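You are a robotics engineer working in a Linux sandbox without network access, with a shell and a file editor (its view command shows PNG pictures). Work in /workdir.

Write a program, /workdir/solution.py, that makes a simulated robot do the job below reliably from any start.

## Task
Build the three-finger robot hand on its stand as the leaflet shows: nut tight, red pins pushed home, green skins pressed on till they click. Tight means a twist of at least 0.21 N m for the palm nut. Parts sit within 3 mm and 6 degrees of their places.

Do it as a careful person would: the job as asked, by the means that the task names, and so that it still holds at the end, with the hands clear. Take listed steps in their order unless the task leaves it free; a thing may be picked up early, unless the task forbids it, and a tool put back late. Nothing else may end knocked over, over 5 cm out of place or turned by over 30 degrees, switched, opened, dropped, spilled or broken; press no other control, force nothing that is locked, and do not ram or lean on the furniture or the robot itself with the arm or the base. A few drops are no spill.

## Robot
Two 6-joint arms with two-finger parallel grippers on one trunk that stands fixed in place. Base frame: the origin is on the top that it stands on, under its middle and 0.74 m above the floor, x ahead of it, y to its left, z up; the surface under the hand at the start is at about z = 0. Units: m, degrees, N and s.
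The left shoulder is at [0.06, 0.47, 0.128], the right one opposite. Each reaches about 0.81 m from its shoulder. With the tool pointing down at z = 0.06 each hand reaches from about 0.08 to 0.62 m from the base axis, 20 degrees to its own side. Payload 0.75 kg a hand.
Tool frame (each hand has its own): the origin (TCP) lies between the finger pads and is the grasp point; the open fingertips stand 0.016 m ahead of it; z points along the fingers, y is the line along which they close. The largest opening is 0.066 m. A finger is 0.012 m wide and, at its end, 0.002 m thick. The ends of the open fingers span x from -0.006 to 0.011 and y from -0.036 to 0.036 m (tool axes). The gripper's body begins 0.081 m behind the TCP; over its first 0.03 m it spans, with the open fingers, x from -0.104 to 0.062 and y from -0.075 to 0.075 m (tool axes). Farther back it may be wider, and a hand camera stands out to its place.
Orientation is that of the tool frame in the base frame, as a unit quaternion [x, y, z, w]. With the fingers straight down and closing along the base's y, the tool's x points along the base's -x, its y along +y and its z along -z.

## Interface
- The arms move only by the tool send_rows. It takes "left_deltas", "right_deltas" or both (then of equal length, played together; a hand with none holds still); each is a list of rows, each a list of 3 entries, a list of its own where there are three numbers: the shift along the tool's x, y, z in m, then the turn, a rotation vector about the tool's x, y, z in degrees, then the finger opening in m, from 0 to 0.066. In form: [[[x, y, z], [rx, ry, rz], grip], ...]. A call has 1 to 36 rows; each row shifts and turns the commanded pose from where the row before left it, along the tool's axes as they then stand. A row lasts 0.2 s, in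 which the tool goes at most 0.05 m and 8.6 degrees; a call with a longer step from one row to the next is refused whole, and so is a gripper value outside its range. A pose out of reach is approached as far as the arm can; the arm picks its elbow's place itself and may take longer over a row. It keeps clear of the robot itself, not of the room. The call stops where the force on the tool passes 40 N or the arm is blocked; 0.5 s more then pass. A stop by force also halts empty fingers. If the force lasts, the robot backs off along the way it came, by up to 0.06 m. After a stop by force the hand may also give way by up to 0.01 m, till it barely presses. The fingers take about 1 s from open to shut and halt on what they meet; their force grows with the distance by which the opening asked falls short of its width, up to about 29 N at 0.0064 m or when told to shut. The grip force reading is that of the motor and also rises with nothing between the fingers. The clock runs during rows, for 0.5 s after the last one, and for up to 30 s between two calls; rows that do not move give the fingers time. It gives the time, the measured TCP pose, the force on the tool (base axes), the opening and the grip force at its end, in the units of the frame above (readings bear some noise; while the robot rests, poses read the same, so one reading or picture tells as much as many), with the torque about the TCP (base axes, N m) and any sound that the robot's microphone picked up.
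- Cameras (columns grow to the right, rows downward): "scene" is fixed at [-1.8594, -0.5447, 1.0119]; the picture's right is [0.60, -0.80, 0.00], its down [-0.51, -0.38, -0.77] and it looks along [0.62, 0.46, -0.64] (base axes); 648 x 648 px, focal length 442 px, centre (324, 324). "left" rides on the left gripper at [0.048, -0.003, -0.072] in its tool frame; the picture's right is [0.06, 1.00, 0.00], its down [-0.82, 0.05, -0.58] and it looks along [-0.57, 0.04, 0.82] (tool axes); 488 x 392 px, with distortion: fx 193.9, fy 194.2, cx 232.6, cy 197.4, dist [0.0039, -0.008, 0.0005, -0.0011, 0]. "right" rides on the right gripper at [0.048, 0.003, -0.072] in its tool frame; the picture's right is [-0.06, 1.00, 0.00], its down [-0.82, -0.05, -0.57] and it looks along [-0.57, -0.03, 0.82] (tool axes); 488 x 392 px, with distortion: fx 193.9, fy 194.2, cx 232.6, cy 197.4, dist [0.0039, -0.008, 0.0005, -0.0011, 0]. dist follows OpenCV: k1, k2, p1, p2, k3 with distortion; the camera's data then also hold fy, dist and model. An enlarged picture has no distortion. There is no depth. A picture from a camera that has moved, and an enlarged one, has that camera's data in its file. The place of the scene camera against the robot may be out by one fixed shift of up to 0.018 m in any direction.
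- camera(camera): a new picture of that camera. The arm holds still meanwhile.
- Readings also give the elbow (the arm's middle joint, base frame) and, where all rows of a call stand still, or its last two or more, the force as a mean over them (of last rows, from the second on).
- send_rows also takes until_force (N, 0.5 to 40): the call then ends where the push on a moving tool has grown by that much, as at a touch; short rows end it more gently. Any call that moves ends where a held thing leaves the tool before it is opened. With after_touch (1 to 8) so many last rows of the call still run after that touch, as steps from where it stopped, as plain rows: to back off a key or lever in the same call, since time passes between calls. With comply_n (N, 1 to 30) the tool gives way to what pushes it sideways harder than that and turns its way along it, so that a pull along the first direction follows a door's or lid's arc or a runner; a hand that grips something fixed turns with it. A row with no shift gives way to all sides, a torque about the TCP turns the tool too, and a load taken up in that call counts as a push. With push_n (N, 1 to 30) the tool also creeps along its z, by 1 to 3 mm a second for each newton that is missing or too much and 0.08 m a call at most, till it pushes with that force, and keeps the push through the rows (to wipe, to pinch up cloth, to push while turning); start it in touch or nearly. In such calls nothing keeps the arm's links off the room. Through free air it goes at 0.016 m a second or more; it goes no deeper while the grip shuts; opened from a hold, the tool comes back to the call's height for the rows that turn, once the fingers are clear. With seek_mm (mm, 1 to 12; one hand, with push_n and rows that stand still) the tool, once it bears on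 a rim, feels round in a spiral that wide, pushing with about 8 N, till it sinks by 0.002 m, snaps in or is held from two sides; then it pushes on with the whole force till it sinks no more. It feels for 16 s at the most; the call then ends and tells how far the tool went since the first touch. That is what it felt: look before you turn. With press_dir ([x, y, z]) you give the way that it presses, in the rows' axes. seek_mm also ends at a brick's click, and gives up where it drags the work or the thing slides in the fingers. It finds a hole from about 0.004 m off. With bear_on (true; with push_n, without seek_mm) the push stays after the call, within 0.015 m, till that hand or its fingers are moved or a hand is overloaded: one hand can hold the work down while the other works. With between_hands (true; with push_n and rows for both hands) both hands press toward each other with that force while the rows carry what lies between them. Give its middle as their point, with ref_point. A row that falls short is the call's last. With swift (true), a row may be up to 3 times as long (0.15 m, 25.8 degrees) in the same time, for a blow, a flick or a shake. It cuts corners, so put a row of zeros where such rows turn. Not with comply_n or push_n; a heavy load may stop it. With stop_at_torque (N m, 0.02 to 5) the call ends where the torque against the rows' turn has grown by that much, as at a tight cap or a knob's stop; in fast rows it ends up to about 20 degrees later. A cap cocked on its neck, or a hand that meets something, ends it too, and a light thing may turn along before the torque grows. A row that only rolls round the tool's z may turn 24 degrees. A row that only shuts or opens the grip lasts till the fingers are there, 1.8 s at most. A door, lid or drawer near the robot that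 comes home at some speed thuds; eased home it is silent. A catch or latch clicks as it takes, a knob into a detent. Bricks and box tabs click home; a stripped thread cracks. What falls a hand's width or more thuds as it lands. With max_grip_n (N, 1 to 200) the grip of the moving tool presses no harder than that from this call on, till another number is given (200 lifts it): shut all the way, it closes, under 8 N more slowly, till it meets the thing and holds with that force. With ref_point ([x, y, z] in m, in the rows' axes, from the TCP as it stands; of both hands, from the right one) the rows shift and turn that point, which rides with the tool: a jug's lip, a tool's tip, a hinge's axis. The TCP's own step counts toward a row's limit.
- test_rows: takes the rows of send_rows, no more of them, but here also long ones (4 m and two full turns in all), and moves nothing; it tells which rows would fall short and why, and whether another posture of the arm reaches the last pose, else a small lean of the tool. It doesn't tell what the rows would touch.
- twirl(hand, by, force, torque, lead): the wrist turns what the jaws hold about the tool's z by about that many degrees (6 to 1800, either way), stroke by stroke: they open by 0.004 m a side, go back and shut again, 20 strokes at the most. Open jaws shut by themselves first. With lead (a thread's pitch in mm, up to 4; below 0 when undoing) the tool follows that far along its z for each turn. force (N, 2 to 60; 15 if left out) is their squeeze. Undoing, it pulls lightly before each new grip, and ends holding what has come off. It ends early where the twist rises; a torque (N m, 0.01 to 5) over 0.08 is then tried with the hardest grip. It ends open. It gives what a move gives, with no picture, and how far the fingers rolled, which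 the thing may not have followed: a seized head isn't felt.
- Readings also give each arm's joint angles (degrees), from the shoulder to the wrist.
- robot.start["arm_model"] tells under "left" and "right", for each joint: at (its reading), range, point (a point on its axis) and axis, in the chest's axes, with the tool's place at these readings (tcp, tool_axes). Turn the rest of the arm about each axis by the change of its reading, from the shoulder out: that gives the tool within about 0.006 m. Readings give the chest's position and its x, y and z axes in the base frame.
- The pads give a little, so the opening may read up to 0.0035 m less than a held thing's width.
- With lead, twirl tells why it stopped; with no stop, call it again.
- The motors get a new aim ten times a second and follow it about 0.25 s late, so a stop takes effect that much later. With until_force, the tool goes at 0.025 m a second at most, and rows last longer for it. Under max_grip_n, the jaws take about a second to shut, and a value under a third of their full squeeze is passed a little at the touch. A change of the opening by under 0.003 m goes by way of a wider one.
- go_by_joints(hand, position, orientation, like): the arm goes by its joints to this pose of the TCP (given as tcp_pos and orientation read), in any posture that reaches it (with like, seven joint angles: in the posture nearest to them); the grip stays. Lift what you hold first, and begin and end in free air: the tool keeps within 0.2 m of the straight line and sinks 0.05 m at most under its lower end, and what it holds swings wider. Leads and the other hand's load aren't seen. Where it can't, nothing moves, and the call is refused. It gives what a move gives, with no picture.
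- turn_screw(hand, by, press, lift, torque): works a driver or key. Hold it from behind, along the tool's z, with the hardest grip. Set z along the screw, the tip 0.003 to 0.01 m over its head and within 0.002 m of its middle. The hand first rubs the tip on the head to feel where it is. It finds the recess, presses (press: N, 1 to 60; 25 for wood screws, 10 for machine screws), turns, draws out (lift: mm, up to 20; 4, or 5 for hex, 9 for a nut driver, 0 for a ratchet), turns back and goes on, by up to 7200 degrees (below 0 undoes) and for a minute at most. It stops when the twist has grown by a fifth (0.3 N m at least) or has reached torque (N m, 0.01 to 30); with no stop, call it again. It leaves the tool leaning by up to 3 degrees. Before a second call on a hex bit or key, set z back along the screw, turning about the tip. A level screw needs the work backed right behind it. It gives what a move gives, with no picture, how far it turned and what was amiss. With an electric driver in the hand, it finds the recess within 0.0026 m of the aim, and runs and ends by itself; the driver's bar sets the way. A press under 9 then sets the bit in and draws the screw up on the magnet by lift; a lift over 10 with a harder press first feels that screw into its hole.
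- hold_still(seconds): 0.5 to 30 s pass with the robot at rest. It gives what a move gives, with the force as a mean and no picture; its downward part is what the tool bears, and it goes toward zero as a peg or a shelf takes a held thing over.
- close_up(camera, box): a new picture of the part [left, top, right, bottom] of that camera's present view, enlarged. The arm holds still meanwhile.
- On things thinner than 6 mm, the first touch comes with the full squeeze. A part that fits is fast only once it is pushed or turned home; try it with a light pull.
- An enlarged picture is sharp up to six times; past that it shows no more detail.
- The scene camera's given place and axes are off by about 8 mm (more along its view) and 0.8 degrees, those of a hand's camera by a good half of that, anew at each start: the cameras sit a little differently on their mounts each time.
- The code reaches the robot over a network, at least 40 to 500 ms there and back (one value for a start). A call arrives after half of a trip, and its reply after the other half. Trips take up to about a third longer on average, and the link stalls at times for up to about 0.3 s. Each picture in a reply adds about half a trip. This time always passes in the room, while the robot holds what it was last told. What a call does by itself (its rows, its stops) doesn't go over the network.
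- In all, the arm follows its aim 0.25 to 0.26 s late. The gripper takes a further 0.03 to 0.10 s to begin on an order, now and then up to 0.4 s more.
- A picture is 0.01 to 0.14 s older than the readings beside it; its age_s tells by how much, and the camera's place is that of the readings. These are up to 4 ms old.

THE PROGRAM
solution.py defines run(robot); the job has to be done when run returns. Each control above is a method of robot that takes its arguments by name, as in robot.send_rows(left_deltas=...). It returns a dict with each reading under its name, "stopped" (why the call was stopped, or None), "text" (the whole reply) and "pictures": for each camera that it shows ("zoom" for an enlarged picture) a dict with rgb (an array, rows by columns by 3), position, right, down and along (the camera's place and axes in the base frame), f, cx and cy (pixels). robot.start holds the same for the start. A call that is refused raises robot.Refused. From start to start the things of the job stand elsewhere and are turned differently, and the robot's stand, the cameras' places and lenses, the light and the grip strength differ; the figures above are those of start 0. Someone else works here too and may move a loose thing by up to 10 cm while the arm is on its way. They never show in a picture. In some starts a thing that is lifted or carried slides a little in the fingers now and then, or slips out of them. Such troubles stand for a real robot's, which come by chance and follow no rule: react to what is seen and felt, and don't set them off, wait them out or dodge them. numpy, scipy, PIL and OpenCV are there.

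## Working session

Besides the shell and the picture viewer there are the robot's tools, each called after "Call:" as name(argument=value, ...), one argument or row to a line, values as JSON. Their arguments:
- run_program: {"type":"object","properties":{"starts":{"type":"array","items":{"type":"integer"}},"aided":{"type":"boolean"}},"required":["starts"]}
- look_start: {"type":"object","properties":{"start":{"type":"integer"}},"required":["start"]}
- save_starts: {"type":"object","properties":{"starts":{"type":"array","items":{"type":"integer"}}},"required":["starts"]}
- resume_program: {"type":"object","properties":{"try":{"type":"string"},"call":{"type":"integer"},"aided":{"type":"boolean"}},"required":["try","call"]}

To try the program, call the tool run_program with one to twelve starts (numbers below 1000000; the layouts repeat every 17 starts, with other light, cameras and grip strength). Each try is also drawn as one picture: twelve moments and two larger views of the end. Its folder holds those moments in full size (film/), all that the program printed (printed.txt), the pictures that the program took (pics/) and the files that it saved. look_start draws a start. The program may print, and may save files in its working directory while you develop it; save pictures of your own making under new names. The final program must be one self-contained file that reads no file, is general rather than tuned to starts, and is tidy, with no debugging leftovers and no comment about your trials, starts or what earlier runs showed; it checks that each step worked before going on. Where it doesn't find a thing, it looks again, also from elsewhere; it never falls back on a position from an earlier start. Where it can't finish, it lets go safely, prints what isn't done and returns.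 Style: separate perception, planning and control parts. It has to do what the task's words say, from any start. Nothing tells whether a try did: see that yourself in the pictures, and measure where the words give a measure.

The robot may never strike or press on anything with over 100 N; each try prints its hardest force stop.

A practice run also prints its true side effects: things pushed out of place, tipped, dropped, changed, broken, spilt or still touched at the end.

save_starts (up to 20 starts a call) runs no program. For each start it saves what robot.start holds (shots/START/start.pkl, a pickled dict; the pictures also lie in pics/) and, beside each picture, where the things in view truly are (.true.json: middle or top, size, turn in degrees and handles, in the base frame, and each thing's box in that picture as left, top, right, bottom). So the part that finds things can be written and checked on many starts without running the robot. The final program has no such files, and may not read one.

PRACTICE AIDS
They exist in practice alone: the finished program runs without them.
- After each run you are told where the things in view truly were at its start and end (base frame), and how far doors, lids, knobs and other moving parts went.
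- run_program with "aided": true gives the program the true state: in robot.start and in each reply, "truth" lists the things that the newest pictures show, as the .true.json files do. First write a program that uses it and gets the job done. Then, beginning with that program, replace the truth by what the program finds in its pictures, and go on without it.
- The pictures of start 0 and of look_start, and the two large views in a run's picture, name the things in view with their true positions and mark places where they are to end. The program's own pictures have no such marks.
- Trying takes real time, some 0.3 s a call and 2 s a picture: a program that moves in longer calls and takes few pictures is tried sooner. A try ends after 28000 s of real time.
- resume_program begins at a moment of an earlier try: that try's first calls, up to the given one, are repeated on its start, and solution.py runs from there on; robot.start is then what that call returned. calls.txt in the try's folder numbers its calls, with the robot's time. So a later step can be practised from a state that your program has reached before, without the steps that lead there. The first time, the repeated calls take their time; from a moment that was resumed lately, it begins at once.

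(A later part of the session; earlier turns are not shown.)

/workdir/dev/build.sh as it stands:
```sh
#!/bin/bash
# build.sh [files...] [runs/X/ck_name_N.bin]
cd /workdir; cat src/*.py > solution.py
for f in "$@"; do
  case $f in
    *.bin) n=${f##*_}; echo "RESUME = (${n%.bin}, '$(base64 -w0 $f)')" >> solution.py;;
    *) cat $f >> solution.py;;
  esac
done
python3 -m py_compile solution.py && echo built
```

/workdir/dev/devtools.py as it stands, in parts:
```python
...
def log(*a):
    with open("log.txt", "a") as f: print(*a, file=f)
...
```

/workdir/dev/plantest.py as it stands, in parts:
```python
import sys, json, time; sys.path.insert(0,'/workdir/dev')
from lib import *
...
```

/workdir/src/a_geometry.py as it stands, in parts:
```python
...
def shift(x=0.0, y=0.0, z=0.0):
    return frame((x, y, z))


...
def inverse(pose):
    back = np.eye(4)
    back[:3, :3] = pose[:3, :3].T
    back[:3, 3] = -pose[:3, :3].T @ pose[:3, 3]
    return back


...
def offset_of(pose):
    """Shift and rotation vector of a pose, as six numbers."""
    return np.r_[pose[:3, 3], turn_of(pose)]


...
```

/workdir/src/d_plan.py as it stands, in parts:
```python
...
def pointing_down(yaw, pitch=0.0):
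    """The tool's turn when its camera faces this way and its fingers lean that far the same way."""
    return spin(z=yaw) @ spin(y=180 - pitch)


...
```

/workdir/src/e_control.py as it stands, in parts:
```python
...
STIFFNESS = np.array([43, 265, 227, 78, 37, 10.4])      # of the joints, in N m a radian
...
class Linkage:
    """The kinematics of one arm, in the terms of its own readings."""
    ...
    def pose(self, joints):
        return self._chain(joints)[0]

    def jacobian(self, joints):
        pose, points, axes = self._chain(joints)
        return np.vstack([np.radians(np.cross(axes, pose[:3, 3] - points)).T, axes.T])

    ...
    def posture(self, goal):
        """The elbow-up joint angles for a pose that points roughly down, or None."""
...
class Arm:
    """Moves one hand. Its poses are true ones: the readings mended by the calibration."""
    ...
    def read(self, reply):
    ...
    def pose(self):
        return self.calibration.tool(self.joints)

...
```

```bash
cd /workdir && tail -45 runs/011_start5/solution.py; head -50 runs/011_start5/log.txt | cut -c1-200; wc -l runs/011_start5/log.txt
```

```text
            if reply["stopped"]:
                break
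        return self.read(reply)

    def play(self, path, dwell=1):
        """Follows postures with the command leading by the friction, and ends with the joints slack."""
        friction, before = self.friction, self.joints
        command, last, way, commands = before + friction.lead, before, np.zeros(6), []
        for joints in path:
            way = np.where(np.abs(joints - last) > 0.02, np.sign(joints - last), way)
            last = np.where(np.abs(joints - last) > 0.02, joints, last)
            commands.append(joints + way * friction.band)
        reply = self._send(commands + commands[-1:] * dwell + [path[-1]])
        if reply["stopped"]:
            friction.lose_track()
        else:
            friction.learn(path[-1] - command, self.joints - before, way * friction.band, way)
        return not reply["stopped"]

import pickle
np.set_printoptions(precision=2, suppress=True, linewidth=200)
def log(*a):
    with open("log.txt", "a") as f: print(*a, file=f)
def run(robot):
    side = "right"
    arm = Arm(robot, side)
    T = shift(180, -60, 120) @ spin(z=70) @ spin(y=180)
    q = arm.joints_for(T); q0 = arm.joints
    arm.play([q0 + (q - q0) * (1 - np.cos(s * np.pi)) / 2 for s in np.linspace(0, 1, 25)[1:]])
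    Z = [[0, 0, 0], [0, 0, 0], 0.066]
    def show(tag, r):
        arm.read(r)
        log(tag, r["clock"], np.array(r["right_tcp_pos"]) * 1000, np.array(r["right_joint angles"])[arm.linkage.used], r["right_force"], r.get("right_mean force"), r["right_torque"])
    def rows(tag, rs):
        show(tag, robot.send_rows(right_deltas=rs))
    show("hold", robot.hold_still(seconds=5))
    for i in range(10): rows("zero", [Z] * 3)
    for i in range(10): rows("tiny6", [[[0, 0, 0], [0, 0, 0.01 * (-1) ** i], 0.066]] + [Z] * 3)
    for i in range(10): rows("small6", [[[0, 0, 0], [0, 0, 0.3 * (-1) ** i], 0.066]] + [Z] * 3)
    for i in range(10): rows("big6", [[[0, 0, 0], [0, 0, 3 * (-1) ** i], 0.066]] + [Z] * 3)
    for i in range(10): rows("tinyz", [[[0, 0, 0.00002 * (-1) ** i], [0, 0, 0], 0.066]] + [Z] * 3)
    for i in range(3): rows("long6", [[[0, 0, 0], [0, 0, 0.3 * (-1) ** k], 0.066] for k in range(20)] + [Z] * 3)
    for i in range(16): rows("updown%d" % (i % 2), [[[0, 0, -0.005 * (-1) ** i], [0, 0, 0], 0.066]] * 2 + [Z] * 3)
    for i in range(30): rows("creepx", [[[0.0001, 0, 0], [0, 0, 0], 0.066]] + [Z] * 2)
    log(robot.send_rows(right_deltas=[Z] * 3)["text"])
hold 11.4 [181.9 -62.8 109.2] [73.6 16.9 90.4 -0.6 74.3  3.7] [-0.6, -1.8, -3.2] [-1.0, -2.93, -3.53] [0.19, -0.09, -0.01]
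zero 12.7 [181.9 -62.6 109.5] [73.6 16.9 90.3 -0.6 74.3  3.7] [-0.5, -0.5, -1.2] [-0.62, -1.72, -2.63] [0.16, -0.08, 0.0]
zero 13.9 [181.9 -62.5 109.7] [73.6 16.9 90.3 -0.6 74.4  3.7] [0.2, -1.9, -2.9] [-0.33, -1.36, -2.34] [0.15, -0.08, 0.01]
zero 15.2 [182.2 -62.3 110. ] [73.6 16.9 90.3 -0.6 74.4  3.7] [-1.3, -1.0, -2.1] [-0.74, -0.95, -2.31] [0.14, -0.08, 0.02]
zero 16.5 [182.2 -62.3 110.2] [73.6 16.8 90.2 -0.6 74.4  3.7] [0.1, 0.4, -1.7] [-0.37, -0.77, -1.93] [0.17, -0.09, 0.0]
zero 17.7 [182.2 -62.2 110.4] [73.6 16.8 90.2 -0.6 74.4  3.7] [-0.2, 0.1, -2.1] [-0.09, -0.4, -1.75] [0.12, -0.07, -0.03]
zero 19.0 [182.2 -62.2 110.6] [73.6 16.8 90.2 -0.6 74.4  3.7] [-0.2, 0.4, -1.7] [0.05, -0.26, -1.72] [0.11, -0.06, 0.03]
zero 20.2 [182.3 -62.2 110.7] [73.6 16.8 90.2 -0.6 74.4  3.7] [0.0, 0.6, -1.7] [-0.29, 0.11, -1.51] [0.09, -0.04, 0.01]
zero 21.5 [182.3 -62.1 110.9] [73.6 16.8 90.2 -0.6 74.4  3.7] [0.3, 0.8, -1.0] [0.31, 0.1, -1.38] [0.1, -0.05, 0.02]
zero 22.7 [182.3 -62.1 111. ] [73.6 16.8 90.2 -0.6 74.4  3.7] [-1.2, 0.3, -1.4] [-0.14, 0.51, -1.4] [0.1, -0.11, 0.02]
zero 23.9 [182.3 -62.1 111.1] [73.6 16.8 90.1 -0.6 74.4  3.7] [0.8, -0.3, -0.4] [-0.12, -0.11, -1.52] [0.11, -0.06, -0.03]
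tiny6 25.4 [182.5 -61.8 111.1] [73.6 16.8 90.1 -0.6 74.4  3.7] [-0.6, 1.0, -1.3] [0.12, 0.37, -1.17] [0.07, -0.06, 0.0]
tiny6 26.9 [182.5 -61.7 111.3] [73.6 16.8 90.1 -0.6 74.5  3.7] [0.4, -2.3, -2.1] [-0.69, -2.66, -2.43] [0.2, -0.1, 0.02]
tiny6 28.3 [182.5 -61.6 111.5] [73.6 16.8 90.1 -0.6 74.5  3.7] [0.5, -2.4, -2.4] [-0.48, -2.4, -2.19] [0.21, -0.07, 0.03]
tiny6 29.7 [182.4 -61.5 111.9] [73.6 16.8 90.  -0.6 74.5  3.7] [0.6, -1.2, -1.9] [-0.34, -2.18, -1.56] [0.16, -0.05, 0.05]
tiny6 31.1 [182.4 -61.4 112.1] [73.6 16.8 90.  -0.6 74.5  3.7] [1.3, 3.0, -0.1] [-0.11, -1.03, -1.25] [0.01, -0.04, 0.08]
tiny6 32.6 [182.3 -61.5 112. ] [73.6 16.7 90.  -0.6 74.5  3.7] [1.0, 2.1, 0.3] [0.54, 2.58, 0.1] [0.01, -0.02, 0.01]
tiny6 34.0 [182.3 -61.5 112. ] [73.6 16.7 90.  -0.6 74.5  3.7] [1.2, 1.5, 0.3] [0.76, 2.71, 0.1] [0.03, -0.06, 0.02]
tiny6 35.5 [182.3 -61.6 112. ] [73.6 16.7 90.  -0.6 74.5  3.7] [0.6, 2.3, 0.5] [0.78, 2.37, -0.12] [-0.02, -0.05, 0.01]
tiny6 36.9 [182.3 -61.7 112.1] [73.6 16.7 90.1 -0.6 74.5  3.7] [0.1, 1.7, 0.6] [0.79, 1.98, -0.19] [0.01, -0.03, -0.01]
tiny6 38.5 [182.2 -61.7 112.1] [73.6 16.7 90.1 -0.6 74.5  3.7] [1.5, 0.9, 0.1] [0.29, 1.43, -0.31] [-0.04, -0.02, -0.03]
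small6 39.9 [182.6 -61.7 112. ] [73.7 16.7 90.1 -0.8 74.4  4.3] [1.3, 3.5, 2.4] [1.74, 3.21, 1.31] [-0.3, 0.14, 0.01]
small6 41.4 [181.9 -61.6 112. ] [73.7 16.7 90.1 -0.7 74.4  3.9] [0.7, 0.7, -0.7] [0.06, 0.64, -0.8] [0.01, -0.09, 0.0]
small6 42.9 [181.9 -61.5 112.1] [73.7 16.7 90.1 -0.6 74.4  3.9] [-0.1, 0.6, -0.2] [0.24, 0.62, -0.81] [0.03, -0.06, 0.03]
small6 44.3 [181.9 -61.5 112.2] [73.7 16.7 90.1 -0.6 74.5  3.9] [0.4, 0.2, -0.1] [0.13, 0.53, -0.61] [0.04, -0.09, -0.04]
small6 45.8 [181.9 -61.5 112.2] [73.7 16.7 90.1 -0.6 74.5  3.9] [0.5, 0.5, 0.2] [0.01, 0.34, -0.57] [0.02, -0.07, -0.04]
small6 47.2 [181.9 -61.5 112.3] [73.7 16.7 90.1 -0.6 74.5  3.9] [0.2, 0.7, 0.5] [0.15, 0.53, -0.4] [0.02, -0.05, 0.01]
small6 48.6 [181.9 -61.5 112.4] [73.7 16.7 90.1 -0.6 74.5  3.9] [0.3, 0.0, -0.4] [0.47, 0.29, -0.8] [0.08, -0.07, 0.02]
small6 50.1 [182.  -61.5 112.4] [73.7 16.7 90.1 -0.6 74.5  3.9] [-0.1, -3.7, -2.5] [-0.92, -2.97, -1.65] [0.16, -0.08, 0.02]
small6 51.5 [182.1 -61.4 112.7] [73.7 16.7 90.  -0.6 74.5  3.9] [-0.9, -3.3, -1.4] [-1.03, -3.08, -1.99] [0.14, -0.1, -0.02]
small6 52.9 [182.1 -61.2 112.8] [73.7 16.7 90.  -0.6 74.5  3.8] [-0.6, -2.1, -1.1] [-1.09, -2.41, -1.88] [0.22, -0.13, 0.01]
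big6 54.4 [182.7 -61.5 113. ] [73.7 16.6 90.  -0.9 74.6  7. ] [1.2, 1.9, 0.4] [0.78, 0.88, 0.51] [-0.12, 0.13, 0.05]
big6 55.8 [182.4 -61.3 113.1] [73.7 16.6 90.  -0.7 74.6  4. ] [-0.9, -2.2, -0.6] [-0.03, -0.91, -0.13] [-0.09, -0.04, 0.01]
big6 57.3 [182.2 -61.6 113.3] [73.7 16.6 89.9 -0.7 74.7  6.8] [-0.6, -2.7, -2.0] [-0.62, -2.05, -2.1] [0.24, -0.03, -0.04]
big6 58.7 [182.6 -60.8 113.3] [73.7 16.6 89.9 -0.7 74.5  4.2] [-1.3, -1.4, -0.5] [0.38, 0.28, -0.52] [0.3, -0.06, -0.03]
big6 60.1 [182.6 -60.8 113.4] [73.7 16.6 89.9 -0.8 74.5  6.6] [-0.6, -1.9, -1.1] [0.03, -1.12, -1.02] [0.26, 0.0, 0.02]
big6 61.6 [182.6 -60.9 113.4] [73.7 16.6 89.9 -0.8 74.5  4.4] [0.6, -0.2, -0.2] [0.31, -0.07, -0.79] [0.13, -0.01, -0.02]
big6 63.0 [182.  -60.8 113.4] [73.7 16.6 89.9 -0.6 74.5  6.5] [0.0, 3.1, 1.4] [0.62, 3.37, 0.79] [-0.13, -0.07, 0.02]
big6 64.5 [182.1 -60.9 113.4] [73.7 16.6 89.9 -0.6 74.5  4.2] [-0.1, -0.7, -1.3] [0.07, -0.25, -0.68] [0.17, 0.0, -0.05]
big6 66.0 [182.1 -60.9 113.5] [73.7 16.6 89.9 -0.7 74.6  6.6] [-0.8, -3.7, -1.7] [-1.18, -4.7, -2.37] [0.29, 0.0, 0.03]
big6 67.5 [182.3 -60.9 113.6] [73.7 16.6 89.9 -0.7 74.6  4.4] [-1.2, 0.0, 0.2] [0.15, -0.03, -0.47] [0.2, 0.02, -0.03]
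tinyz 68.9 [182.1 -61.  113.6] [73.7 16.6 89.9 -0.7 74.6  4.4] [0.1, 0.1, -0.4] [0.3, -0.04, -0.62] [0.18, -0.01, -0.04]
tinyz 70.4 [182.1 -61.  113.6] [73.7 16.6 89.9 -0.7 74.6  4.4] [-0.4, 0.2, -0.7] [0.29, 0.25, -0.4] [0.13, 0.01, -0.01]
tinyz 71.8 [182.  -61.  113.6] [73.7 16.6 89.9 -0.7 74.6  4.4] [0.2, -0.1, -0.5] [0.43, 0.28, -0.51] [0.11, 0.0, -0.03]
tinyz 73.3 [182.  -61.  113.6] [73.7 16.6 89.9 -0.7 74.6  4.4] [0.1, -0.5, -0.1] [0.19, 0.23, -0.43] [0.06, 0.0, -0.03]
tinyz 74.7 [181.9 -61.  113.6] [73.7 16.6 89.9 -0.7 74.7  4.4] [0.1, -0.4, -0.4] [0.23, 0.27, -0.39] [0.09, 0.01, -0.01]
tinyz 76.1 [181.9 -61.1 113.6] [73.7 16.6 89.9 -0.7 74.7  4.4] [-0.1, 0.7, -0.4] [0.17, -0.02, -0.41] [0.1, 0.01, -0.03]
tinyz 77.6 [181.9 -61.1 113.7] [73.7 16.6 89.9 -0.7 74.7  4.4] [0.1, 0.4, -0.4] [0.21, 0.43, -0.47] [0.08, -0.01, -0.04]
tinyz 79.0 [181.9 -61.1 113.7] [73.8 16.6 89.9 -0.7 74.7  4.4] [1.0, -0.3, -0.1] [0.15, 0.06, -0.2] [0.06, 0.02, -0.05]
tinyz 80.5 [181.8 -61.1 113.7] [73.8 16.6 89.9 -0.8 74.7  4.4] [0.6, 1.0, -0.6] [0.22, -0.03, -0.43] [0.09, 0.02, -0.07]
122 runs/011_start5/log.txt
```

```bash
cd /workdir && cat > /tmp/a.py <<'E'
import sys,re; sys.path.insert(0,'/workdir/dev')
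from lib import *
st=pickle.load(open('/workdir/shots/5/start.pkl','rb'))
L=Linkage(st,'right')
for l in open('runs/011_start5/log.txt'):
    m=re.findall(r'\[([^\]]*)\]',l)
    if len(m)!=5: continue
    v=[np.array([float(x) for x in s.replace(',',' ').split()]) for s in m]
    p,q,F,Fm,T=v
    J=L.jacobian(q); Jr=np.vstack([np.degrees(J[:3])/1000,J[3:]])
    tau=-Jr.T@np.r_[Fm,T]; tau2=-Jr.T@np.r_[F,T]
    print(l.split()[0],p,np.degrees(tau/STIFFNESS), np.degrees(tau2/STIFFNESS)[3:5])
E
python3 /tmp/a.py | sed 's/  */ /g' | cut -c1-110 | awk 'NR>6 && (NR<42 || NR>51)'
```

```text
zero [182.2 -62.2 110.6] [ 0.03 -0.13 -0.11 0.04 0.13 0.15] [-0.02 0.3 ]
zero [182.3 -62.2 110.7] [-0.19 -0.12 -0.08 -0.03 0.17 0.05] [-0.01 0.34]
zero [182.3 -62.1 110.9] [ 0.13 -0.1 -0.06 0.05 0.24 0.1 ] [0.03 0.44]
zero [182.3 -62.1 111. ] [-0.19 -0.1 -0.04 0.02 0.35 0.09] [-0.12 0.19]
zero [182.3 -62.1 111.1] [-0.01 -0.11 -0.09 -0. 0.16 -0.18] [0.13 0.17]
tiny6 [182.5 -61.8 111.1] [ 0.01 -0.09 -0.03 0.03 0.26 -0.01] [-0.1 0.38]
tiny6 [182.5 -61.7 111.3] [ 0.03 -0.19 -0.32 0.04 -0.49 0.09] [ 0.17 -0.29]
tiny6 [182.5 -61.6 111.5] [ 0.09 -0.16 -0.28 0.04 -0.39 0.15] [ 0.17 -0.31]
tiny6 [182.4 -61.5 111.9] [ 0.1 -0.12 -0.23 0.05 -0.41 0.27] [ 0.14 -0.03]
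tiny6 [182.4 -61.4 112.1] [ 0. -0.11 -0.16 0.07 -0.27 0.43] [0.1 1.04]
tiny6 [182.3 -61.5 112. ] [-0.14 0.02 0.2 -0.01 0.84 0.05] [0.07 0.73]
tiny6 [182.3 -61.5 112. ] [-0.05 0.03 0.22 0.04 0.94 0.1 ] [0.14 0.62]
tiny6 [182.3 -61.6 112. ] [ 0.03 -0. 0.17 0.05 0.76 0.05] [0.03 0.72]
tiny6 [182.3 -61.7 112.1] [ 0.12 -0.01 0.14 0.05 0.68 -0.06] [-0.04 0.54]
tiny6 [182.2 -61.7 112.1] [-0.03 -0.03 0.07 -0. 0.4 -0.17] [0.18 0.34]
small6 [182.6 -61.7 112. ] [0.41 0.06 0.27 0.08 0.59 0.09] [0.01 0.63]
small6 [181.9 -61.6 112. ] [-0.07 -0.06 -0. 0.04 0.25 -0.01] [0.13 0.33]
small6 [181.9 -61.5 112.1] [-0.01 -0.06 0. 0.05 0.28 0.16] [0. 0.24]
small6 [181.9 -61.5 112.2] [ 0.04 -0.04 0.01 0.04 0.27 -0.23] [0.09 0.19]
small6 [181.9 -61.5 112.2] [ 0. -0.04 -0.01 0.02 0.16 -0.23] [0.08 0.25]
small6 [181.9 -61.5 112.3] [-0.02 -0.03 0.02 0.03 0.22 0.05] [0.03 0.27]
small6 [181.9 -61.5 112.4] [ 0.18 -0.05 -0. 0.09 0.28 0.1 ] [0.08 0.18]
small6 [182. -61.5 112.4] [-0.05 -0.12 -0.3 0.02 -0.68 0.1 ] [ 0.15 -0.82]
small6 [182.1 -61.4 112.7] [-0.04 -0.16 -0.34 0.01 -0.74 -0.13] [ 0.04 -0.8 ]
small6 [182.1 -61.2 112.8] [-0.22 -0.13 -0.26 -0.01 -0.41 0.03] [ 0.05 -0.29]
big6 [182.7 -61.5 113. ] [0.21 0.02 0.07 0.02 0.09 0.3 ] [0.04 0.43]
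big6 [182.4 -61.3 113.1] [ 0.12 -0.03 -0.09 0.08 -0.39 0.05] [ 0.01 -0.84]
big6 [182.2 -61.6 113.3] [ 0.05 -0.15 -0.24 -0.04 -0.28 -0.23] [-0.01 -0.47]
big6 [182.6 -60.8 113.3] [ 0.2 0.02 0.07 0.01 0.59 -0.18] [-0.15 -0.05]
big6 [182.6 -60.8 113.4] [ 0.17 -0.04 -0.09 -0. 0.06 0.1 ] [-0.06 -0.22]
big6 [182.6 -60.9 113.4] [ 0.21 -0.05 -0.02 0.02 0.21 -0.12] [0.07 0.19]
big6 [182. -60.8 113.4] [-0.23 0.06 0.28 0.03 0.89 0.11] [-0.04 0.75]
big6 [182.1 -60.9 113.4] [ 0.15 -0.03 -0.02 -0.03 0.19 -0.28] [-0.03 0.04]
big6 [182.1 -60.9 113.5] [ 0.08 -0.17 -0.45 -0.03 -1.05 0.15] [-0.02 -0.73]
big6 [182.3 -60.9 113.6] [ 0.13 -0. 0.01 -0.04 0.3 -0.17] [-0.22 0.18]
long6 [181.7 -60.8 114.1] [-0.06 -0.12 -0.29 -0.04 -0.66 -0.13] [-0.05 -0.53]
long6 [181.8 -60.8 114.1] [0.07 0.06 0.18 0. 0.51 0.01] [0.07 0.55]
long6 [181.7 -60.9 113.8] [ 0.07 0.06 0.18 -0.01 0.48 -0.1 ] [-0.01 0.3 ]
updown0 [180.7 -63.3 117.1] [-0.15 -0.4 -0.56 -0.04 -0.75 0.09] [-0.04 -0.39]
updown1 [181.7 -60.7 116.9] [-0.11 0.19 0.52 -0.04 1.3 -0.14] [0.07 1.53]
updown0 [181.2 -62.4 119.4] [ 0.05 -0.36 -0.59 -0.03 -1. -0.18] [-0.08 -0.92]
updown1 [181.7 -60.4 116.7] [ 0.11 0.21 0.51 0.02 1.18 -0.03] [0.06 0.87]
updown0 [181.3 -62.2 118.5] [-0.04 -0.35 -0.63 -0.04 -1.22 -0.07] [-0.06 -0.71]
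updown1 [181.9 -60.5 116.1] [ 0.18 0.24 0.55 0.05 1.3 -0.09] [0.12 1.44]
updown0 [181. -62.1 118.9] [ 0.07 -0.35 -0.61 0.01 -1.14 0.09] [-0.01 -1.18]
updown1 [181.8 -58.9 117.7] [0.2 0.24 0.41 0.04 0.63 0.03] [0.01 0.61]
updown0 [181.3 -61.7 119.5] [ 0.11 -0.33 -0.65 0.02 -1.43 0.04] [ 0.01 -1.29]
updown1 [182.1 -58.9 118. ] [-0.09 0.26 0.47 -0.05 0.88 -0.14] [-0.03 0.93]
updown0 [181.5 -62. 118.8] [-0.15 -0.36 -0.68 -0.09 -1.46 -0.12] [-0.07 -1.53]
updown1 [182.3 -60.2 116.1] [-0.21 0.24 0.5 -0.07 1.03 -0.14] [0.05 0.96]
updown0 [181.6 -62.6 118.1] [ 0.01 -0.37 -0.64 -0.01 -1.23 -0.02] [-0.09 -1.21]
updown1 [181.9 -61. 115.1] [ 0. 0.24 0.6 -0.01 1.5 -0.14] [0.01 1.6 ]
updown0 [181.1 -62.7 118.8] [ 0.29 -0.37 -0.62 0.06 -1.13 -0.13] [ 0.04 -0.9 ]
updown1 [182.3 -59.3 117.7] [-0.1 0.27 0.5 -0.04 0.97 -0.26] [-0.16 0.93]
creepx [182.3 -59.5 117.4] [-0.14 0.25 0.42 -0.03 0.68 0.02] [0.03 0.56]
creepx [182.3 -59.7 117.1] [-0.24 0.24 0.42 -0.07 0.72 0.02] [0.06 0.83]
creepx [182.2 -60.6 115.7] [-0.02 0.23 0.53 0. 1.21 0.08] [0. 1.43]
creepx [182.1 -60.8 115.5] [ 0.07 0.23 0.45 0. 0.94 -0.2 ] [0.02 1.22]
creepx [181.8 -61.3 114.6] [-0.23 0.22 0.62 -0.06 1.69 -0.09] [0.11 1.62]
creepx [181.8 -61.5 114.4] [-0.08 0.17 0.5 -0.05 1.29 -0.31] [0.06 1.47]
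creepx [181.8 -61.5 114.3] [ 0.09 0.05 0.11 -0.02 0.18 -0.15] [ 0.03 -0.22]
creepx [181.8 -61.5 114.3] [ 0.02 0.02 0. 0.03 -0.19 0.12] [ 0.05 -0.5 ]
creepx [181.8 -61.5 114.2] [0.16 0.08 0.28 0.04 0.68 0.02] [0.04 0.92]
creepx [181.7 -61.6 114.1] [-0.15 0.11 0.3 -0.06 0.77 -0.15] [0.06 0.53]
creepx [181.8 -61.9 114. ] [-0.08 0.1 0.28 -0.02 0.71 0.07] [-0.1 0.78]
creepx [181.7 -61.9 114. ] [0.28 0.01 0.03 0.09 0.11 0.05] [0.22 0.03]
creepx [181.7 -61.9 113.9] [0.15 0.01 0.14 0.06 0.31 0.01] [0.13 0.72]
creepx [181.6 -62. 113.8] [0. 0.14 0.38 0.02 0.93 0.02] [-0.03 0.99]
creepx [181.6 -62.1 113.7] [0.1 0.06 0.26 0.01 0.71 0.07] [0.03 0.34]
creepx [181.6 -62.2 113.6] [ 0.11 0.1 0.28 0.02 0.68 -0.04] [-0.09 0.93]
creepx [181.5 -62.2 113.5] [-0. 0.09 0.24 0.02 0.56 0.07] [-0.05 0.36]
creepx [181.5 -62.2 113.4] [0.08 0.05 0.21 0.03 0.55 0.18] [0.04 0.56]
creepx [181.5 -62.3 113.3] [ 0.01 0.13 0.47 0.02 1.46 -0.16] [0.01 1.62]
creepx [181.5 -62.4 113.2] [-0.01 0.12 0.43 0. 1.29 0.01] [-0.14 1.22]
creepx [181.5 -62.6 113.1] [-0.03 0.07 0.31 -0.02 0.96 -0.04] [0.12 1.02]
creepx [181.5 -62.7 113. ] [ 0.02 0.07 0.28 -0.01 0.83 0.02] [0.04 0.89]
creepx [181.4 -62.7 113. ] [-0.05 0.02 0.19 -0. 0.78 0.11] [-0.03 0.7 ]
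creepx [181.3 -62.9 113.1] [ 0.25 -0.01 0.13 0.03 0.67 -0.05] [-0.21 0.76]
creepx [181.3 -62.9 113.1] [ 0.01 -0.02 0.15 -0. 0.71 0.12] [0.04 0.59]
creepx [181.2 -63.1 113. ] [0.1 0.11 0.54 0.04 1.9 0.23] [0.07 1.83]
creepx [181.1 -63.2 112.9] [-0.09 0.06 0.3 -0.02 1.04 0.01] [0.01 0.96]
creepx [181.1 -63.3 112.9] [ 0.05 0. 0.22 0. 0.92 -0.16] [0.05 1.01]
creepx [181.1 -63.3 112.9] [0.16 0.05 0.26 0.04 0.95 0.06] [0.07 0.69]
creepx [181. -63.4 112.9] [-0.2 0.01 0.21 -0.01 0.85 0.06] [-0.06 0.79]
```

```bash
cd /workdir && cat > /tmp/a.py <<'E'
import numpy as np
rng=np.random.default_rng(0)
A=np.radians([0,120,240]); R=np.stack([np.cos(A),np.sin(A)],1); T=np.stack([-np.sin(A),np.cos(A)],1)
def P(sk,sb,ss,sy,fit=True,n=3000):
    kr=np.clip(rng.normal(0,sk,3),-.55,.55); kt=np.clip(rng.normal(0,sk,3),-.65,.65)
    c=np.zeros(2); y=0
    if fit: c=(kr@R+kt@T)/3; y=kt.mean()
    e=c+rng.normal(0,sb,2)+rng.normal(0,ss,(n,2)); w=y+rng.normal(0,.15)+rng.normal(0,sy,n)
    r=np.linalg.norm(e,axis=1,keepdims=True); e=e*np.minimum(1,.7/r)
    return ((np.abs(e@R.T-kr)<.7)&(np.abs(e@T.T+w[:,None]-kt)<.77)).all(1).mean()
for sk in (0.8,0.3):
  for sb,ss,sy in ((.25,.7,.15),(.25,.35,.15),(.25,.35,.25),(.4,.35,.15),(.4,.5,.2)):
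    p=np.array([P(sk,sb,ss,sy) for _ in range(600)])
    print(sk,sb,ss,sy,np.percentile(p,[5,20,50,80]).round(2),[round(np.mean(1-(1-p)**k),3) for k in (1,5,10,20,40)])
E
python3 /tmp/a.py
```

```text
0.8 0.25 0.7 0.15 [0.01 0.04 0.16 0.46] [np.float64(0.232), np.float64(0.564), np.float64(0.694), np.float64(0.802), np.float64(0.885)]
0.8 0.25 0.35 0.15 [0.03 0.11 0.3  0.59] [np.float64(0.358), np.float64(0.73), np.float64(0.844), np.float64(0.917), np.float64(0.96)]
0.8 0.25 0.35 0.25 [0.03 0.08 0.3  0.58] [np.float64(0.336), np.float64(0.701), np.float64(0.815), np.float64(0.895), np.float64(0.947)]
0.8 0.4 0.35 0.15 [0.01 0.05 0.25 0.58] [np.float64(0.314), np.float64(0.636), np.float64(0.747), np.float64(0.83), np.float64(0.892)]
0.8 0.4 0.5 0.2 [0.01 0.05 0.18 0.43] [np.float64(0.242), np.float64(0.58), np.float64(0.716), np.float64(0.825), np.float64(0.903)]
0.3 0.25 0.7 0.15 [0.11 0.21 0.35 0.5 ] [np.float64(0.359), np.float64(0.821), np.float64(0.937), np.float64(0.983), np.float64(0.996)]
0.3 0.25 0.35 0.15 [0.24 0.41 0.6  0.77] [np.float64(0.583), np.float64(0.946), np.float64(0.986), np.float64(0.997), np.float64(1.0)]
0.3 0.25 0.35 0.25 [0.19 0.34 0.51 0.66] [np.float64(0.502), np.float64(0.922), np.float64(0.98), np.float64(0.996), np.float64(1.0)]
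0.3 0.4 0.35 0.15 [0.07 0.26 0.51 0.73] [np.float64(0.495), np.float64(0.864), np.float64(0.932), np.float64(0.966), np.float64(0.984)]
0.3 0.4 0.5 0.2 [0.09 0.2  0.38 0.57] [np.float64(0.39), np.float64(0.823), np.float64(0.928), np.float64(0.977), np.float64(0.994)]
```

```bash
cd /workdir && cat > dev/exp_plant.py <<'E'

import pickle
def run(robot):
    rng = np.random.default_rng(1)
    out = {}
    for side, s in (("left", 1), ("right", -1)):
        arm = Arm(robot, side); L = arm.linkage; rec = out[side] = []
        def note(tag, cmd, r):
            arm.read(r)
            rec.append((tag, r["clock"], None if cmd is None else cmd.copy(), arm.joints.copy(), r[side + "_force"], r.get(side + "_mean force"), r[side + "_torque"], r["stopped"]))
        note("start", None, robot.hold_still(seconds=1))
        r = robot.send_rows(**{side + "_deltas": [[[0, 0, -0.004], [0, 0, 0], 0.066]] * 6}, until_force=0.5)
        note("rebase", None, r); print(r["stopped"])
        cmd = arm.joints.copy()
        def go(tag, cmds):
            nonlocal cmd
            poses = [L.pose(q) for q in [cmd] + list(cmds)]
            rows = []
            for a, b in zip(poses, poses[1:]):
                st = offset_of(inverse(a) @ b)
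                rows.append([(st[:3] / 1000).tolist(), st[3:].tolist(), 0.066])
            for i in range(0, len(rows), 36):
                r = robot.send_rows(**{side + "_deltas": rows[i:i + 36]})
            cmd = np.array(cmds[-1]); note(tag, cmd, r)
        for k, (x, y, z, yaw, pitch) in enumerate([(200, 250, 170, -40, 0), (160, -55 if s > 0 else 0, 170, -30, 0), (200, 10 if s > 0 else 70, 170, -80, 15), (130, 260, 160, -100, 0), (260, 330, 260, -40, 0)]):
            q = L.posture(shift(x, y * s, z) @ pointing_down(yaw * s, pitch))
            n = int(np.abs(q - cmd).max() / 2.2) + 3
            go("travel%d" % k, [cmd + (q - cmd) * (1 - np.cos(t * np.pi)) / 2 for t in np.linspace(0, 1, n + 1)[1:]] + [q] * 4)
            if k == 4: break
            for i in range(24):
                goal = q + rng.uniform(-1, 1, 6) * (0.9, 2.2, 1.5, 0.7, 1.1, 1.3)
                hold = (1, 2, 4)[i % 3]
                go("step%d_%d" % (k, hold), [(cmd + goal) / 2] + [goal] * (1 + hold))
                if i % 8 == 7: go("wait%d" % k, [goal] * 5)
    pickle.dump(out, open("plant.pkl", "wb"))
E
dev/build.sh dev/exp_plant.py
```

```text
built
```

Call:
run_program(
  starts=[1,2,3,10],
  aided=true,
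)

```text
start 1: the program ran to its end; ended at 412 s after 231 calls; force stops 0; side effects: none; picture: runs/024_start1/film.png
truly, at the start (base frame, m): palm stand middle [0.159, -0.057, 0.042], turned -75.0 degrees; palm cover middle [0.153, 0.257, 0.019], turned -94.0 degrees; knuckle middle [0.055, 0.292, 0.028], turned -94.0 degrees; finger link middle [0.225, -0.205, 0.042], turned -90.0 degrees; hinge pin middle [0.168, -0.205, 0.014], turned -90.0 degrees; knuckle middle [0.05, 0.227, 0.028], turned -94.0 degrees; finger link middle [0.224, -0.267, 0.042], turned -90.0 degrees; hinge pin middle [0.167, -0.267, 0.014], turned -90.0 degrees; knuckle middle [0.045, 0.161, 0.028], turned -94.0 degrees; finger link middle [0.224, -0.329, 0.042], turned -90.0 degrees; hinge pin middle [0.167, -0.329, 0.014], turned -90.0 degrees; palm nut middle [0.162, 0.15, 0.014], turned -94.0 degrees; fingertip skin middle [0.069, -0.204, 0.02], turned -90.0 degrees; fingertip skin middle [0.068, -0.266, 0.02], turned -90.0 degrees; fingertip skin middle [0.068, -0.328, 0.02], turned -90.0 degrees; backdrop cloth middle [0.324, 0.408, 0.02], its own corners [[0.223, 0.483, 0.005], [0.269, 0.387, 0.001], [0.374, 0.317, 0.001], [0.364, 0.528, 0.001]], 28% lying open
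truly, at the end (base frame, m): palm stand middle [0.159, -0.057, 0.042], turned -75.0 degrees; palm cover middle [0.153, 0.257, 0.019], turned -94.0 degrees; knuckle middle [0.055, 0.292, 0.028], turned -94.0 degrees; finger link middle [0.225, -0.205, 0.042], turned -90.0 degrees; hinge pin middle [0.168, -0.205, 0.014], turned -90.0 degrees; sensor core middle [0.113, -0.205, 0.026], turned -90.0 degrees; knuckle middle [0.05, 0.227, 0.028], turned -94.0 degrees; finger link middle [0.224, -0.267, 0.042], turned -90.0 degrees; hinge pin middle [0.167, -0.267, 0.014], turned -90.0 degrees; sensor core middle [0.112, -0.267, 0.026], turned -90.0 degrees; knuckle middle [0.045, 0.161, 0.028], turned -94.0 degrees; finger link middle [0.224, -0.329, 0.042], turned -90.0 degrees; hinge pin middle [0.167, -0.329, 0.014], turned -90.0 degrees; sensor core middle [0.112, -0.329, 0.026], turned -90.0 degrees; palm nut middle [0.162, 0.15, 0.014], turned -94.0 degrees; fingertip skin middle [0.069, -0.204, 0.02], turned -90.0 degrees
stopped in row 2 (left hand): the force on the tool changed by as much as was asked; the commanded pose now lies on the row's line, as far along as the tool got
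stopped in row 2 (right hand): the force on the tool changed by as much as was asked; the commanded pose now lies on the row's line, as far along as the tool got

start 2: the program ran to its end; ended at 409 s after 231 calls; force stops 0; side effects: none; picture: runs/024_start2/film.png
truly, at the start (base frame, m): palm stand middle [0.197, -0.037, 0.042], turned -67.0 degrees; palm cover middle [0.132, 0.238, 0.019], turned -94.0 degrees; knuckle middle [0.034, 0.273, 0.028], turned -94.0 degrees; finger link middle [0.225, -0.216, 0.042], turned -94.0 degrees; hinge pin middle [0.168, -0.212, 0.014], turned -94.0 degrees; knuckle middle [0.03, 0.207, 0.028], turned -94.0 degrees; finger link middle [0.22, -0.278, 0.042], turned -94.0 degrees; hinge pin middle [0.164, -0.274, 0.014], turned -94.0 degrees; knuckle middle [0.026, 0.141, 0.028], turned -94.0 degrees; finger link middle [0.216, -0.34, 0.042], turned -94.0 degrees; hinge pin middle [0.159, -0.336, 0.014], turned -94.0 degrees; backdrop cloth middle [0.324, 0.408, 0.02], its own corners [[0.223, 0.483, 0.005], [0.269, 0.387, 0.001], [0.374, 0.317, 0.001], [0.364, 0.528, 0.001]], 28% lying open; finger kit board middle [0.141, -0.272, 0.015], turned -94.0 degrees; robot hand leaflet middle [0.459, -0.072, 0.133], turned -88.0 degrees
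truly, at the end (base frame, m): palm stand middle [0.197, -0.037, 0.042], turned -67.0 degrees; palm cover middle [0.132, 0.238, 0.019], turned -94.0 degrees; knuckle middle [0.034, 0.273, 0.028], turned -94.0 degrees; finger link middle [0.225, -0.216, 0.042], turned -94.0 degrees; hinge pin middle [0.168, -0.212, 0.014], turned -94.0 degrees; sensor core middle [0.113, -0.208, 0.026], turned -94.0 degrees; knuckle middle [0.03, 0.207, 0.028], turned -94.0 degrees; finger link middle [0.22, -0.278, 0.042], turned -94.0 degrees; hinge pin middle [0.164, -0.274, 0.014], turned -94.0 degrees; sensor core middle [0.109, -0.27, 0.026], turned -94.0 degrees; knuckle middle [0.026, 0.141, 0.028], turned -94.0 degrees; finger link middle [0.216, -0.34, 0.042], turned -94.0 degrees; hinge pin middle [0.159, -0.336, 0.014], turned -94.0 degrees; sensor core middle [0.104, -0.332, 0.026], turned -94.0 degrees; palm nut middle [0.142, 0.131, 0.014], turned -94.0 degrees; fingertip skin middle [0.069, -0.205, 0.02], turned -94.0 degrees
stopped in row 2 (left hand): the force on the tool changed by as much as was asked; the commanded pose now lies on the row's line, as far along as the tool got
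stopped in row 2 (right hand): the force on the tool changed by as much as was asked; the commanded pose now lies on the row's line, as far along as the tool got

start 3: the program ran to its end; ended at 385 s after 231 calls; force stops 0; side effects: none; picture: runs/024_start3/film.png
truly, at the start (base frame, m): palm stand middle [0.14, -0.01, 0.042], turned -101.0 degrees; palm cover middle [0.155, 0.242, 0.019], turned -94.0 degrees; knuckle middle [0.057, 0.276, 0.028], turned -94.0 degrees; finger link middle [0.206, -0.204, 0.042], turned -90.0 degrees; knuckle middle [0.052, 0.211, 0.028], turned -94.0 degrees; finger link middle [0.206, -0.266, 0.042], turned -90.0 degrees; knuckle middle [0.048, 0.145, 0.028], turned -94.0 degrees; finger link middle [0.206, -0.328, 0.042], turned -90.0 degrees; fingertip skin middle [0.05, -0.203, 0.02], turned -90.0 degrees; fingertip skin middle [0.05, -0.265, 0.02], turned -90.0 degrees; fingertip skin middle [0.05, -0.327, 0.02], turned -90.0 degrees; backdrop cloth middle [0.324, 0.408, 0.02], its own corners [[0.223, 0.483, 0.005], [0.269, 0.387, 0.001], [0.374, 0.317, 0.001], [0.364, 0.528, 0.001]], 28% lying open; finger kit board middle [0.126, -0.266, 0.015], turned -90.0 degrees; robot hand leaflet middle [0.444, -0.072, 0.133], turned -73.0 degrees; knuckle kit board middle [0.114, 0.206, 0.008], turned -94.0 degrees
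truly, at the end (base frame, m): palm stand middle [0.14, -0.01, 0.042], turned -101.0 degrees; palm cover middle [0.155, 0.242, 0.019], turned -94.0 degrees; knuckle middle [0.057, 0.276, 0.028], turned -94.0 degrees; finger link middle [0.206, -0.204, 0.042], turned -90.0 degrees; hinge pin middle [0.149, -0.204, 0.014], turned -90.0 degrees; sensor core middle [0.094, -0.204, 0.026], turned -90.0 degrees; knuckle middle [0.052, 0.211, 0.028], turned -94.0 degrees; finger link middle [0.206, -0.266, 0.042], turned -90.0 degrees; hinge pin middle [0.149, -0.266, 0.014], turned -90.0 degrees; sensor core middle [0.094, -0.266, 0.026], turned -90.0 degrees; knuckle middle [0.048, 0.145, 0.028], turned -94.0 degrees; finger link middle [0.206, -0.328, 0.042], turned -90.0 degrees; hinge pin middle [0.149, -0.328, 0.014], turned -90.0 degrees; sensor core middle [0.094, -0.328, 0.026], turned -90.0 degrees; fingertip skin middle [0.05, -0.203, 0.02], turned -90.0 degrees; fingertip skin middle [0.05, -0.265, 0.02], turned -90.0 degrees
stopped in row 2 (left hand): the force on the tool changed by as much as was asked; the commanded pose now lies on the row's line, as far along as the tool got
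stopped in row 2 (right hand): the force on the tool changed by as much as was asked; the commanded pose now lies on the row's line, as far along as the tool got

start 10: the program ran to its end; ended at 409 s after 231 calls; force stops 0; side effects: none; picture: runs/024_start10/film.png
truly, at the start (base frame, m): palm stand middle [0.177, -0.067, 0.042], turned -85.0 degrees; palm cover middle [0.138, 0.248, 0.019], turned -95.0 degrees; knuckle middle [0.041, 0.285, 0.028], turned -95.0 degrees; finger link middle [0.219, -0.199, 0.042], turned -86.0 degrees; knuckle middle [0.035, 0.219, 0.028], turned -95.0 degrees; finger link middle [0.223, -0.261, 0.042], turned -86.0 degrees; knuckle middle [0.029, 0.154, 0.028], turned -95.0 degrees; finger link middle [0.227, -0.323, 0.042], turned -86.0 degrees; backdrop cloth middle [0.324, 0.408, 0.02], its own corners [[0.223, 0.483, 0.005], [0.269, 0.387, 0.001], [0.374, 0.317, 0.001], [0.364, 0.528, 0.001]], 28% lying open; finger kit board middle [0.143, -0.266, 0.015], turned -86.0 degrees; robot hand leaflet middle [0.449, 0.095, 0.133], turned -93.0 degrees
truly, at the end (base frame, m): palm stand middle [0.177, -0.067, 0.042], turned -85.0 degrees; palm cover middle [0.138, 0.248, 0.019], turned -95.0 degrees; knuckle middle [0.041, 0.285, 0.028], turned -95.0 degrees; finger link middle [0.219, -0.199, 0.042], turned -86.0 degrees; hinge pin middle [0.162, -0.202, 0.014], turned -86.0 degrees; sensor core middle [0.108, -0.206, 0.026], turned -86.0 degrees; knuckle middle [0.035, 0.219, 0.028], turned -95.0 degrees; finger link middle [0.223, -0.261, 0.042], turned -86.0 degrees; hinge pin middle [0.166, -0.264, 0.014], turned -86.0 degrees; sensor core middle [0.111, -0.268, 0.026], turned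 -86.0 degrees; knuckle middle [0.029, 0.154, 0.028], turned -95.0 degrees; finger link middle [0.227, -0.323, 0.042], turned -86.0 degrees; hinge pin middle [0.17, -0.326, 0.014], turned -86.0 degrees; sensor core middle [0.115, -0.33, 0.026], turned -86.0 degrees; fingertip skin middle [0.064, -0.208, 0.02], turned -86.0 degrees; fingertip skin middle [0.067, -0.27, 0.02], turned -86.0 degrees
stopped in row 2 (left hand): the force on the tool changed by as much as was asked; the commanded pose now lies on the row's line, as far along as the tool got
stopped in row 2 (right hand): the force on the tool changed by as much as was asked; the commanded pose now lies on the row's line, as far along as the tool got
```

```bash
cd /workdir && cat > /tmp/a.py <<'E'
import sys,re; sys.path.insert(0,'/workdir/dev')
from lib import *
for s in (1,2,3,10):
  out=pickle.load(open('runs/024_start%d/plant.pkl'%s,'rb'))
  for side,rec in out.items():
    print(s,side,'start',rec[0][3],'rebase',rec[1][3]-rec[0][3])
    for k in range(4):
        rows=[]
        for a,b in zip(rec,rec[1:]):
            if b[0].startswith('step%d'%k): rows.append((b[2]-b[3],b[3]-a[3],int(b[0][-1])))
        lead=np.array([r[0] for r in rows]); mv=np.array([r[1] for r in rows])
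        txt=[]
        for j in range(6):
            th=(0.25,0.5,0.35,0.2,0.25,0.3)[j]
            up,dn=lead[mv[:,j]>th,j],lead[mv[:,j]<-th,j]
            if len(up)<2 or len(dn)<2: txt.append('   -   '); continue
            sd=np.sqrt((np.sum((up-up.mean())**2)+np.sum((dn-dn.mean())**2))/(len(up)+len(dn)-2))
            txt.append('%5.2f±%.2f~%.2f'%((up.mean()+dn.mean())/2,(up.mean()-dn.mean())/2,sd))
        print('  ',k,' '.join(txt))
E
python3 /tmp/a.py
```

```text
1 left start [  0.03  -2.    77.21  -0.24 105.42  -0.22] rebase [ 0.02 -0.05 -0.04  0.   -0.02  0.02]
   0 -0.36±0.16~0.16 -0.40±0.76~0.14 -0.25±0.38~0.13  0.67±0.06~0.16  0.11±0.16~0.12 -0.47±0.09~0.21
   1 -0.22±0.13~0.09 -1.65±1.26~0.37  0.15±0.12~0.50  0.90±0.08~0.14 -0.31±0.16~0.24 -0.06±0.14~0.14
   2 -0.21±0.15~0.11 -1.03±1.15~0.15 -0.22±0.37~0.23  0.92±0.07~0.19 -0.05±0.24~0.24 -0.27±0.13~0.24
   3 -0.14±0.09~0.12 -0.26±0.59~0.16 -0.14±0.47~0.15  0.77±0.08~0.07 -0.11±0.29~0.10 -0.30±0.12~0.21
1 right start [ 26.05 -18.02  92.8    0.01 105.76  25.92] rebase [ 0.03  0.07 -0.2  -0.05  0.28  0.02]
   0 -0.20±0.14~0.21 -0.33±0.88~0.14 -0.10±0.35~0.12  0.58±0.16~0.12  0.29±0.07~0.16 -0.30±0.05~0.22
   1 -0.14±0.12~0.11 -1.28±1.21~0.10  0.10±0.46~0.24  0.74±0.11~0.13 -0.03±0.11~0.22 -0.17±0.20~0.16
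   2 -0.11±0.10~0.07 -0.90±0.98~0.03 -0.02±0.43~0.16  0.81±0.05~0.15  0.01±0.22~0.18 -0.29±0.15~0.17
   3 -0.26±0.07~0.26 -0.27±0.73~0.12 -0.29±0.40~0.11  0.75±0.10~0.10  0.40±0.20~0.11 -0.45±0.13~0.28
2 left start [ 0.13 -3.43 85.72 -0.11 98.2   0.16] rebase [ 0.   -0.04 -0.34 -0.    0.38 -0.  ]
   0 -0.39±0.11~0.15 -0.53±0.80~0.14 -0.44±0.34~0.11  0.85±0.07~0.13  0.45±0.15~0.15 -0.60±0.16~0.17
   1 -0.19±0.10~0.09 -1.21±1.16~0.13 -0.82±0.09~0.30  0.97±0.08~0.07  0.42±0.14~0.28 -0.06±0.12~0.16
   2 -0.23±0.15~0.07 -1.07±1.25~0.01 -0.42±0.29~0.17  1.00±0.09~0.13  0.10±0.10~0.21 -0.28±0.19~0.19
   3 -0.29±0.16~0.13 -0.44±0.72~0.10 -0.45±0.47~0.08  1.00±0.11~0.14  0.16±0.10~0.08 -0.57±0.12~0.22
2 right start [ 29.12 -18.71 100.15  -0.    99.27  29.1 ] rebase [ 0.04  0.06 -0.09 -0.04  0.18  0.03]
   0 -0.39±0.15~0.17 -0.18±0.63~0.14 -0.26±0.40~0.13  0.55±0.09~0.16  0.32±0.21~0.17 -0.46±0.11~0.24
   1 -0.28±0.15~0.07 -1.12±1.11~0.14  0.08±0.45~0.26  0.80±0.13~0.12  0.04±0.02~0.27 -0.29±0.21~0.17
   2 -0.36±0.16~0.06 -0.68±0.87~0.12 -0.13±0.37~0.20  0.81±0.05~0.13  0.01±0.18~0.22 -0.38±0.07~0.14
   3 -0.44±0.14~0.12 -0.03±0.53~0.15 -0.39±0.38~0.10  0.72±0.13~0.14  0.25±0.24~0.10 -0.55±0.17~0.26
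3 left start [ 0.16 -4.17 95.22 -0.12 89.44 -0.01] rebase [ 0.02  0.   -0.    0.    0.    0.02]
   0 -0.44±0.10~0.15 -0.32±0.79~0.19 -0.11±0.37~0.15  0.72±0.06~0.10 -0.15±0.11~0.16 -0.59±0.09~0.18
   1 -0.23±0.14~0.10 -1.58±1.12~0.19  0.06±0.07~0.52  0.89±0.03~0.15 -0.40±0.02~0.32 -0.12±0.14~0.16
   2 -0.24±0.15~0.08 -0.97±1.11~0.06  0.01±0.27~0.27  0.99±0.05~0.15 -0.44±0.17~0.24 -0.43±0.11~0.23
   3 -0.37±0.10~0.20 -0.28±0.71~0.21  0.02±0.36~0.11  0.85±0.12~0.14 -0.37±0.13~0.14 -0.57±0.19~0.25
3 right start [ 28.21 -12.88 103.5   -0.17  90.04  27.97] rebase [ 0.08  0.06 -0.15 -0.05  0.25  0.08]
   0 -0.19±0.08~0.13 -0.25±0.74~0.12  0.01±0.37~0.16  0.47±0.08~0.18  0.22±0.16~0.15 -0.34±0.19~0.27
   1 -0.14±0.15~0.07 -1.28±1.04~0.17  0.35±0.27~0.30  0.73±0.13~0.13 -0.13±0.15~0.22 -0.12±0.26~0.13
   2 -0.15±0.06~0.10 -0.77±0.92~0.06  0.10±0.40~0.22  0.74±0.08~0.21 -0.11±0.29~0.11 -0.33±0.01~0.20
   3 -0.16±0.07~0.17 -0.24±0.65~0.11 -0.13±0.39~0.18  0.68±0.12~0.16  0.22±0.23~0.14 -0.40±0.11~0.24
10 left start [ -0.08  -2.97  82.06   0.11 101.3   -0.12] rebase [ 0.    0.04 -0.04 -0.    0.23  0.  ]
   0 -0.29±0.13~0.12 -0.42±0.85~0.12 -0.35±0.36~0.16  1.01±0.05~0.13  0.32±0.19~0.10 -0.43±0.11~0.19
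   1 -0.12±0.17~0.07    -    -0.80±0.13~0.39  1.12±0.03~0.12  0.42±0.00~0.35  0.09±0.08~0.14
   2 -0.17±0.17~0.08 -1.04±1.19~0.10 -0.37±0.26~0.14  1.26±0.08~0.16  0.01±0.23~0.14 -0.30±0.18~0.21
   3 -0.10±0.19~0.21 -0.30±0.70~0.12 -0.43±0.35~0.10  1.13±0.08~0.14  0.12±0.24~0.10 -0.34±0.17~0.18
10 right start [ -6.94 -14.62  93.5    0.04 101.74  -6.83] rebase [-0.   -0.02 -0.   -0.01  0.13 -0.01]
   0 -0.49±0.16~0.14 -0.48±0.66~0.15 -0.32±0.42~0.10  0.96±0.08~0.13  0.06±0.15~0.14 -0.71±0.07~0.14
   1 -0.35±0.14~0.06 -1.39±1.08~0.14 -0.42±0.43~0.29  1.03±0.06~0.17  0.07±0.16~0.19 -0.36±0.18~0.16
   2 -0.37±0.11~0.08 -0.93±0.83~0.10 -0.43±0.38~0.17  1.21±0.06~0.14 -0.04±0.16~0.23 -0.59±-0.02~0.19
   3 -0.57±0.14~0.10 -0.44±0.59~0.12 -0.41±0.37~0.15  0.99±0.09~0.11 -0.01±0.16~0.13 -0.62±0.11~0.21
```

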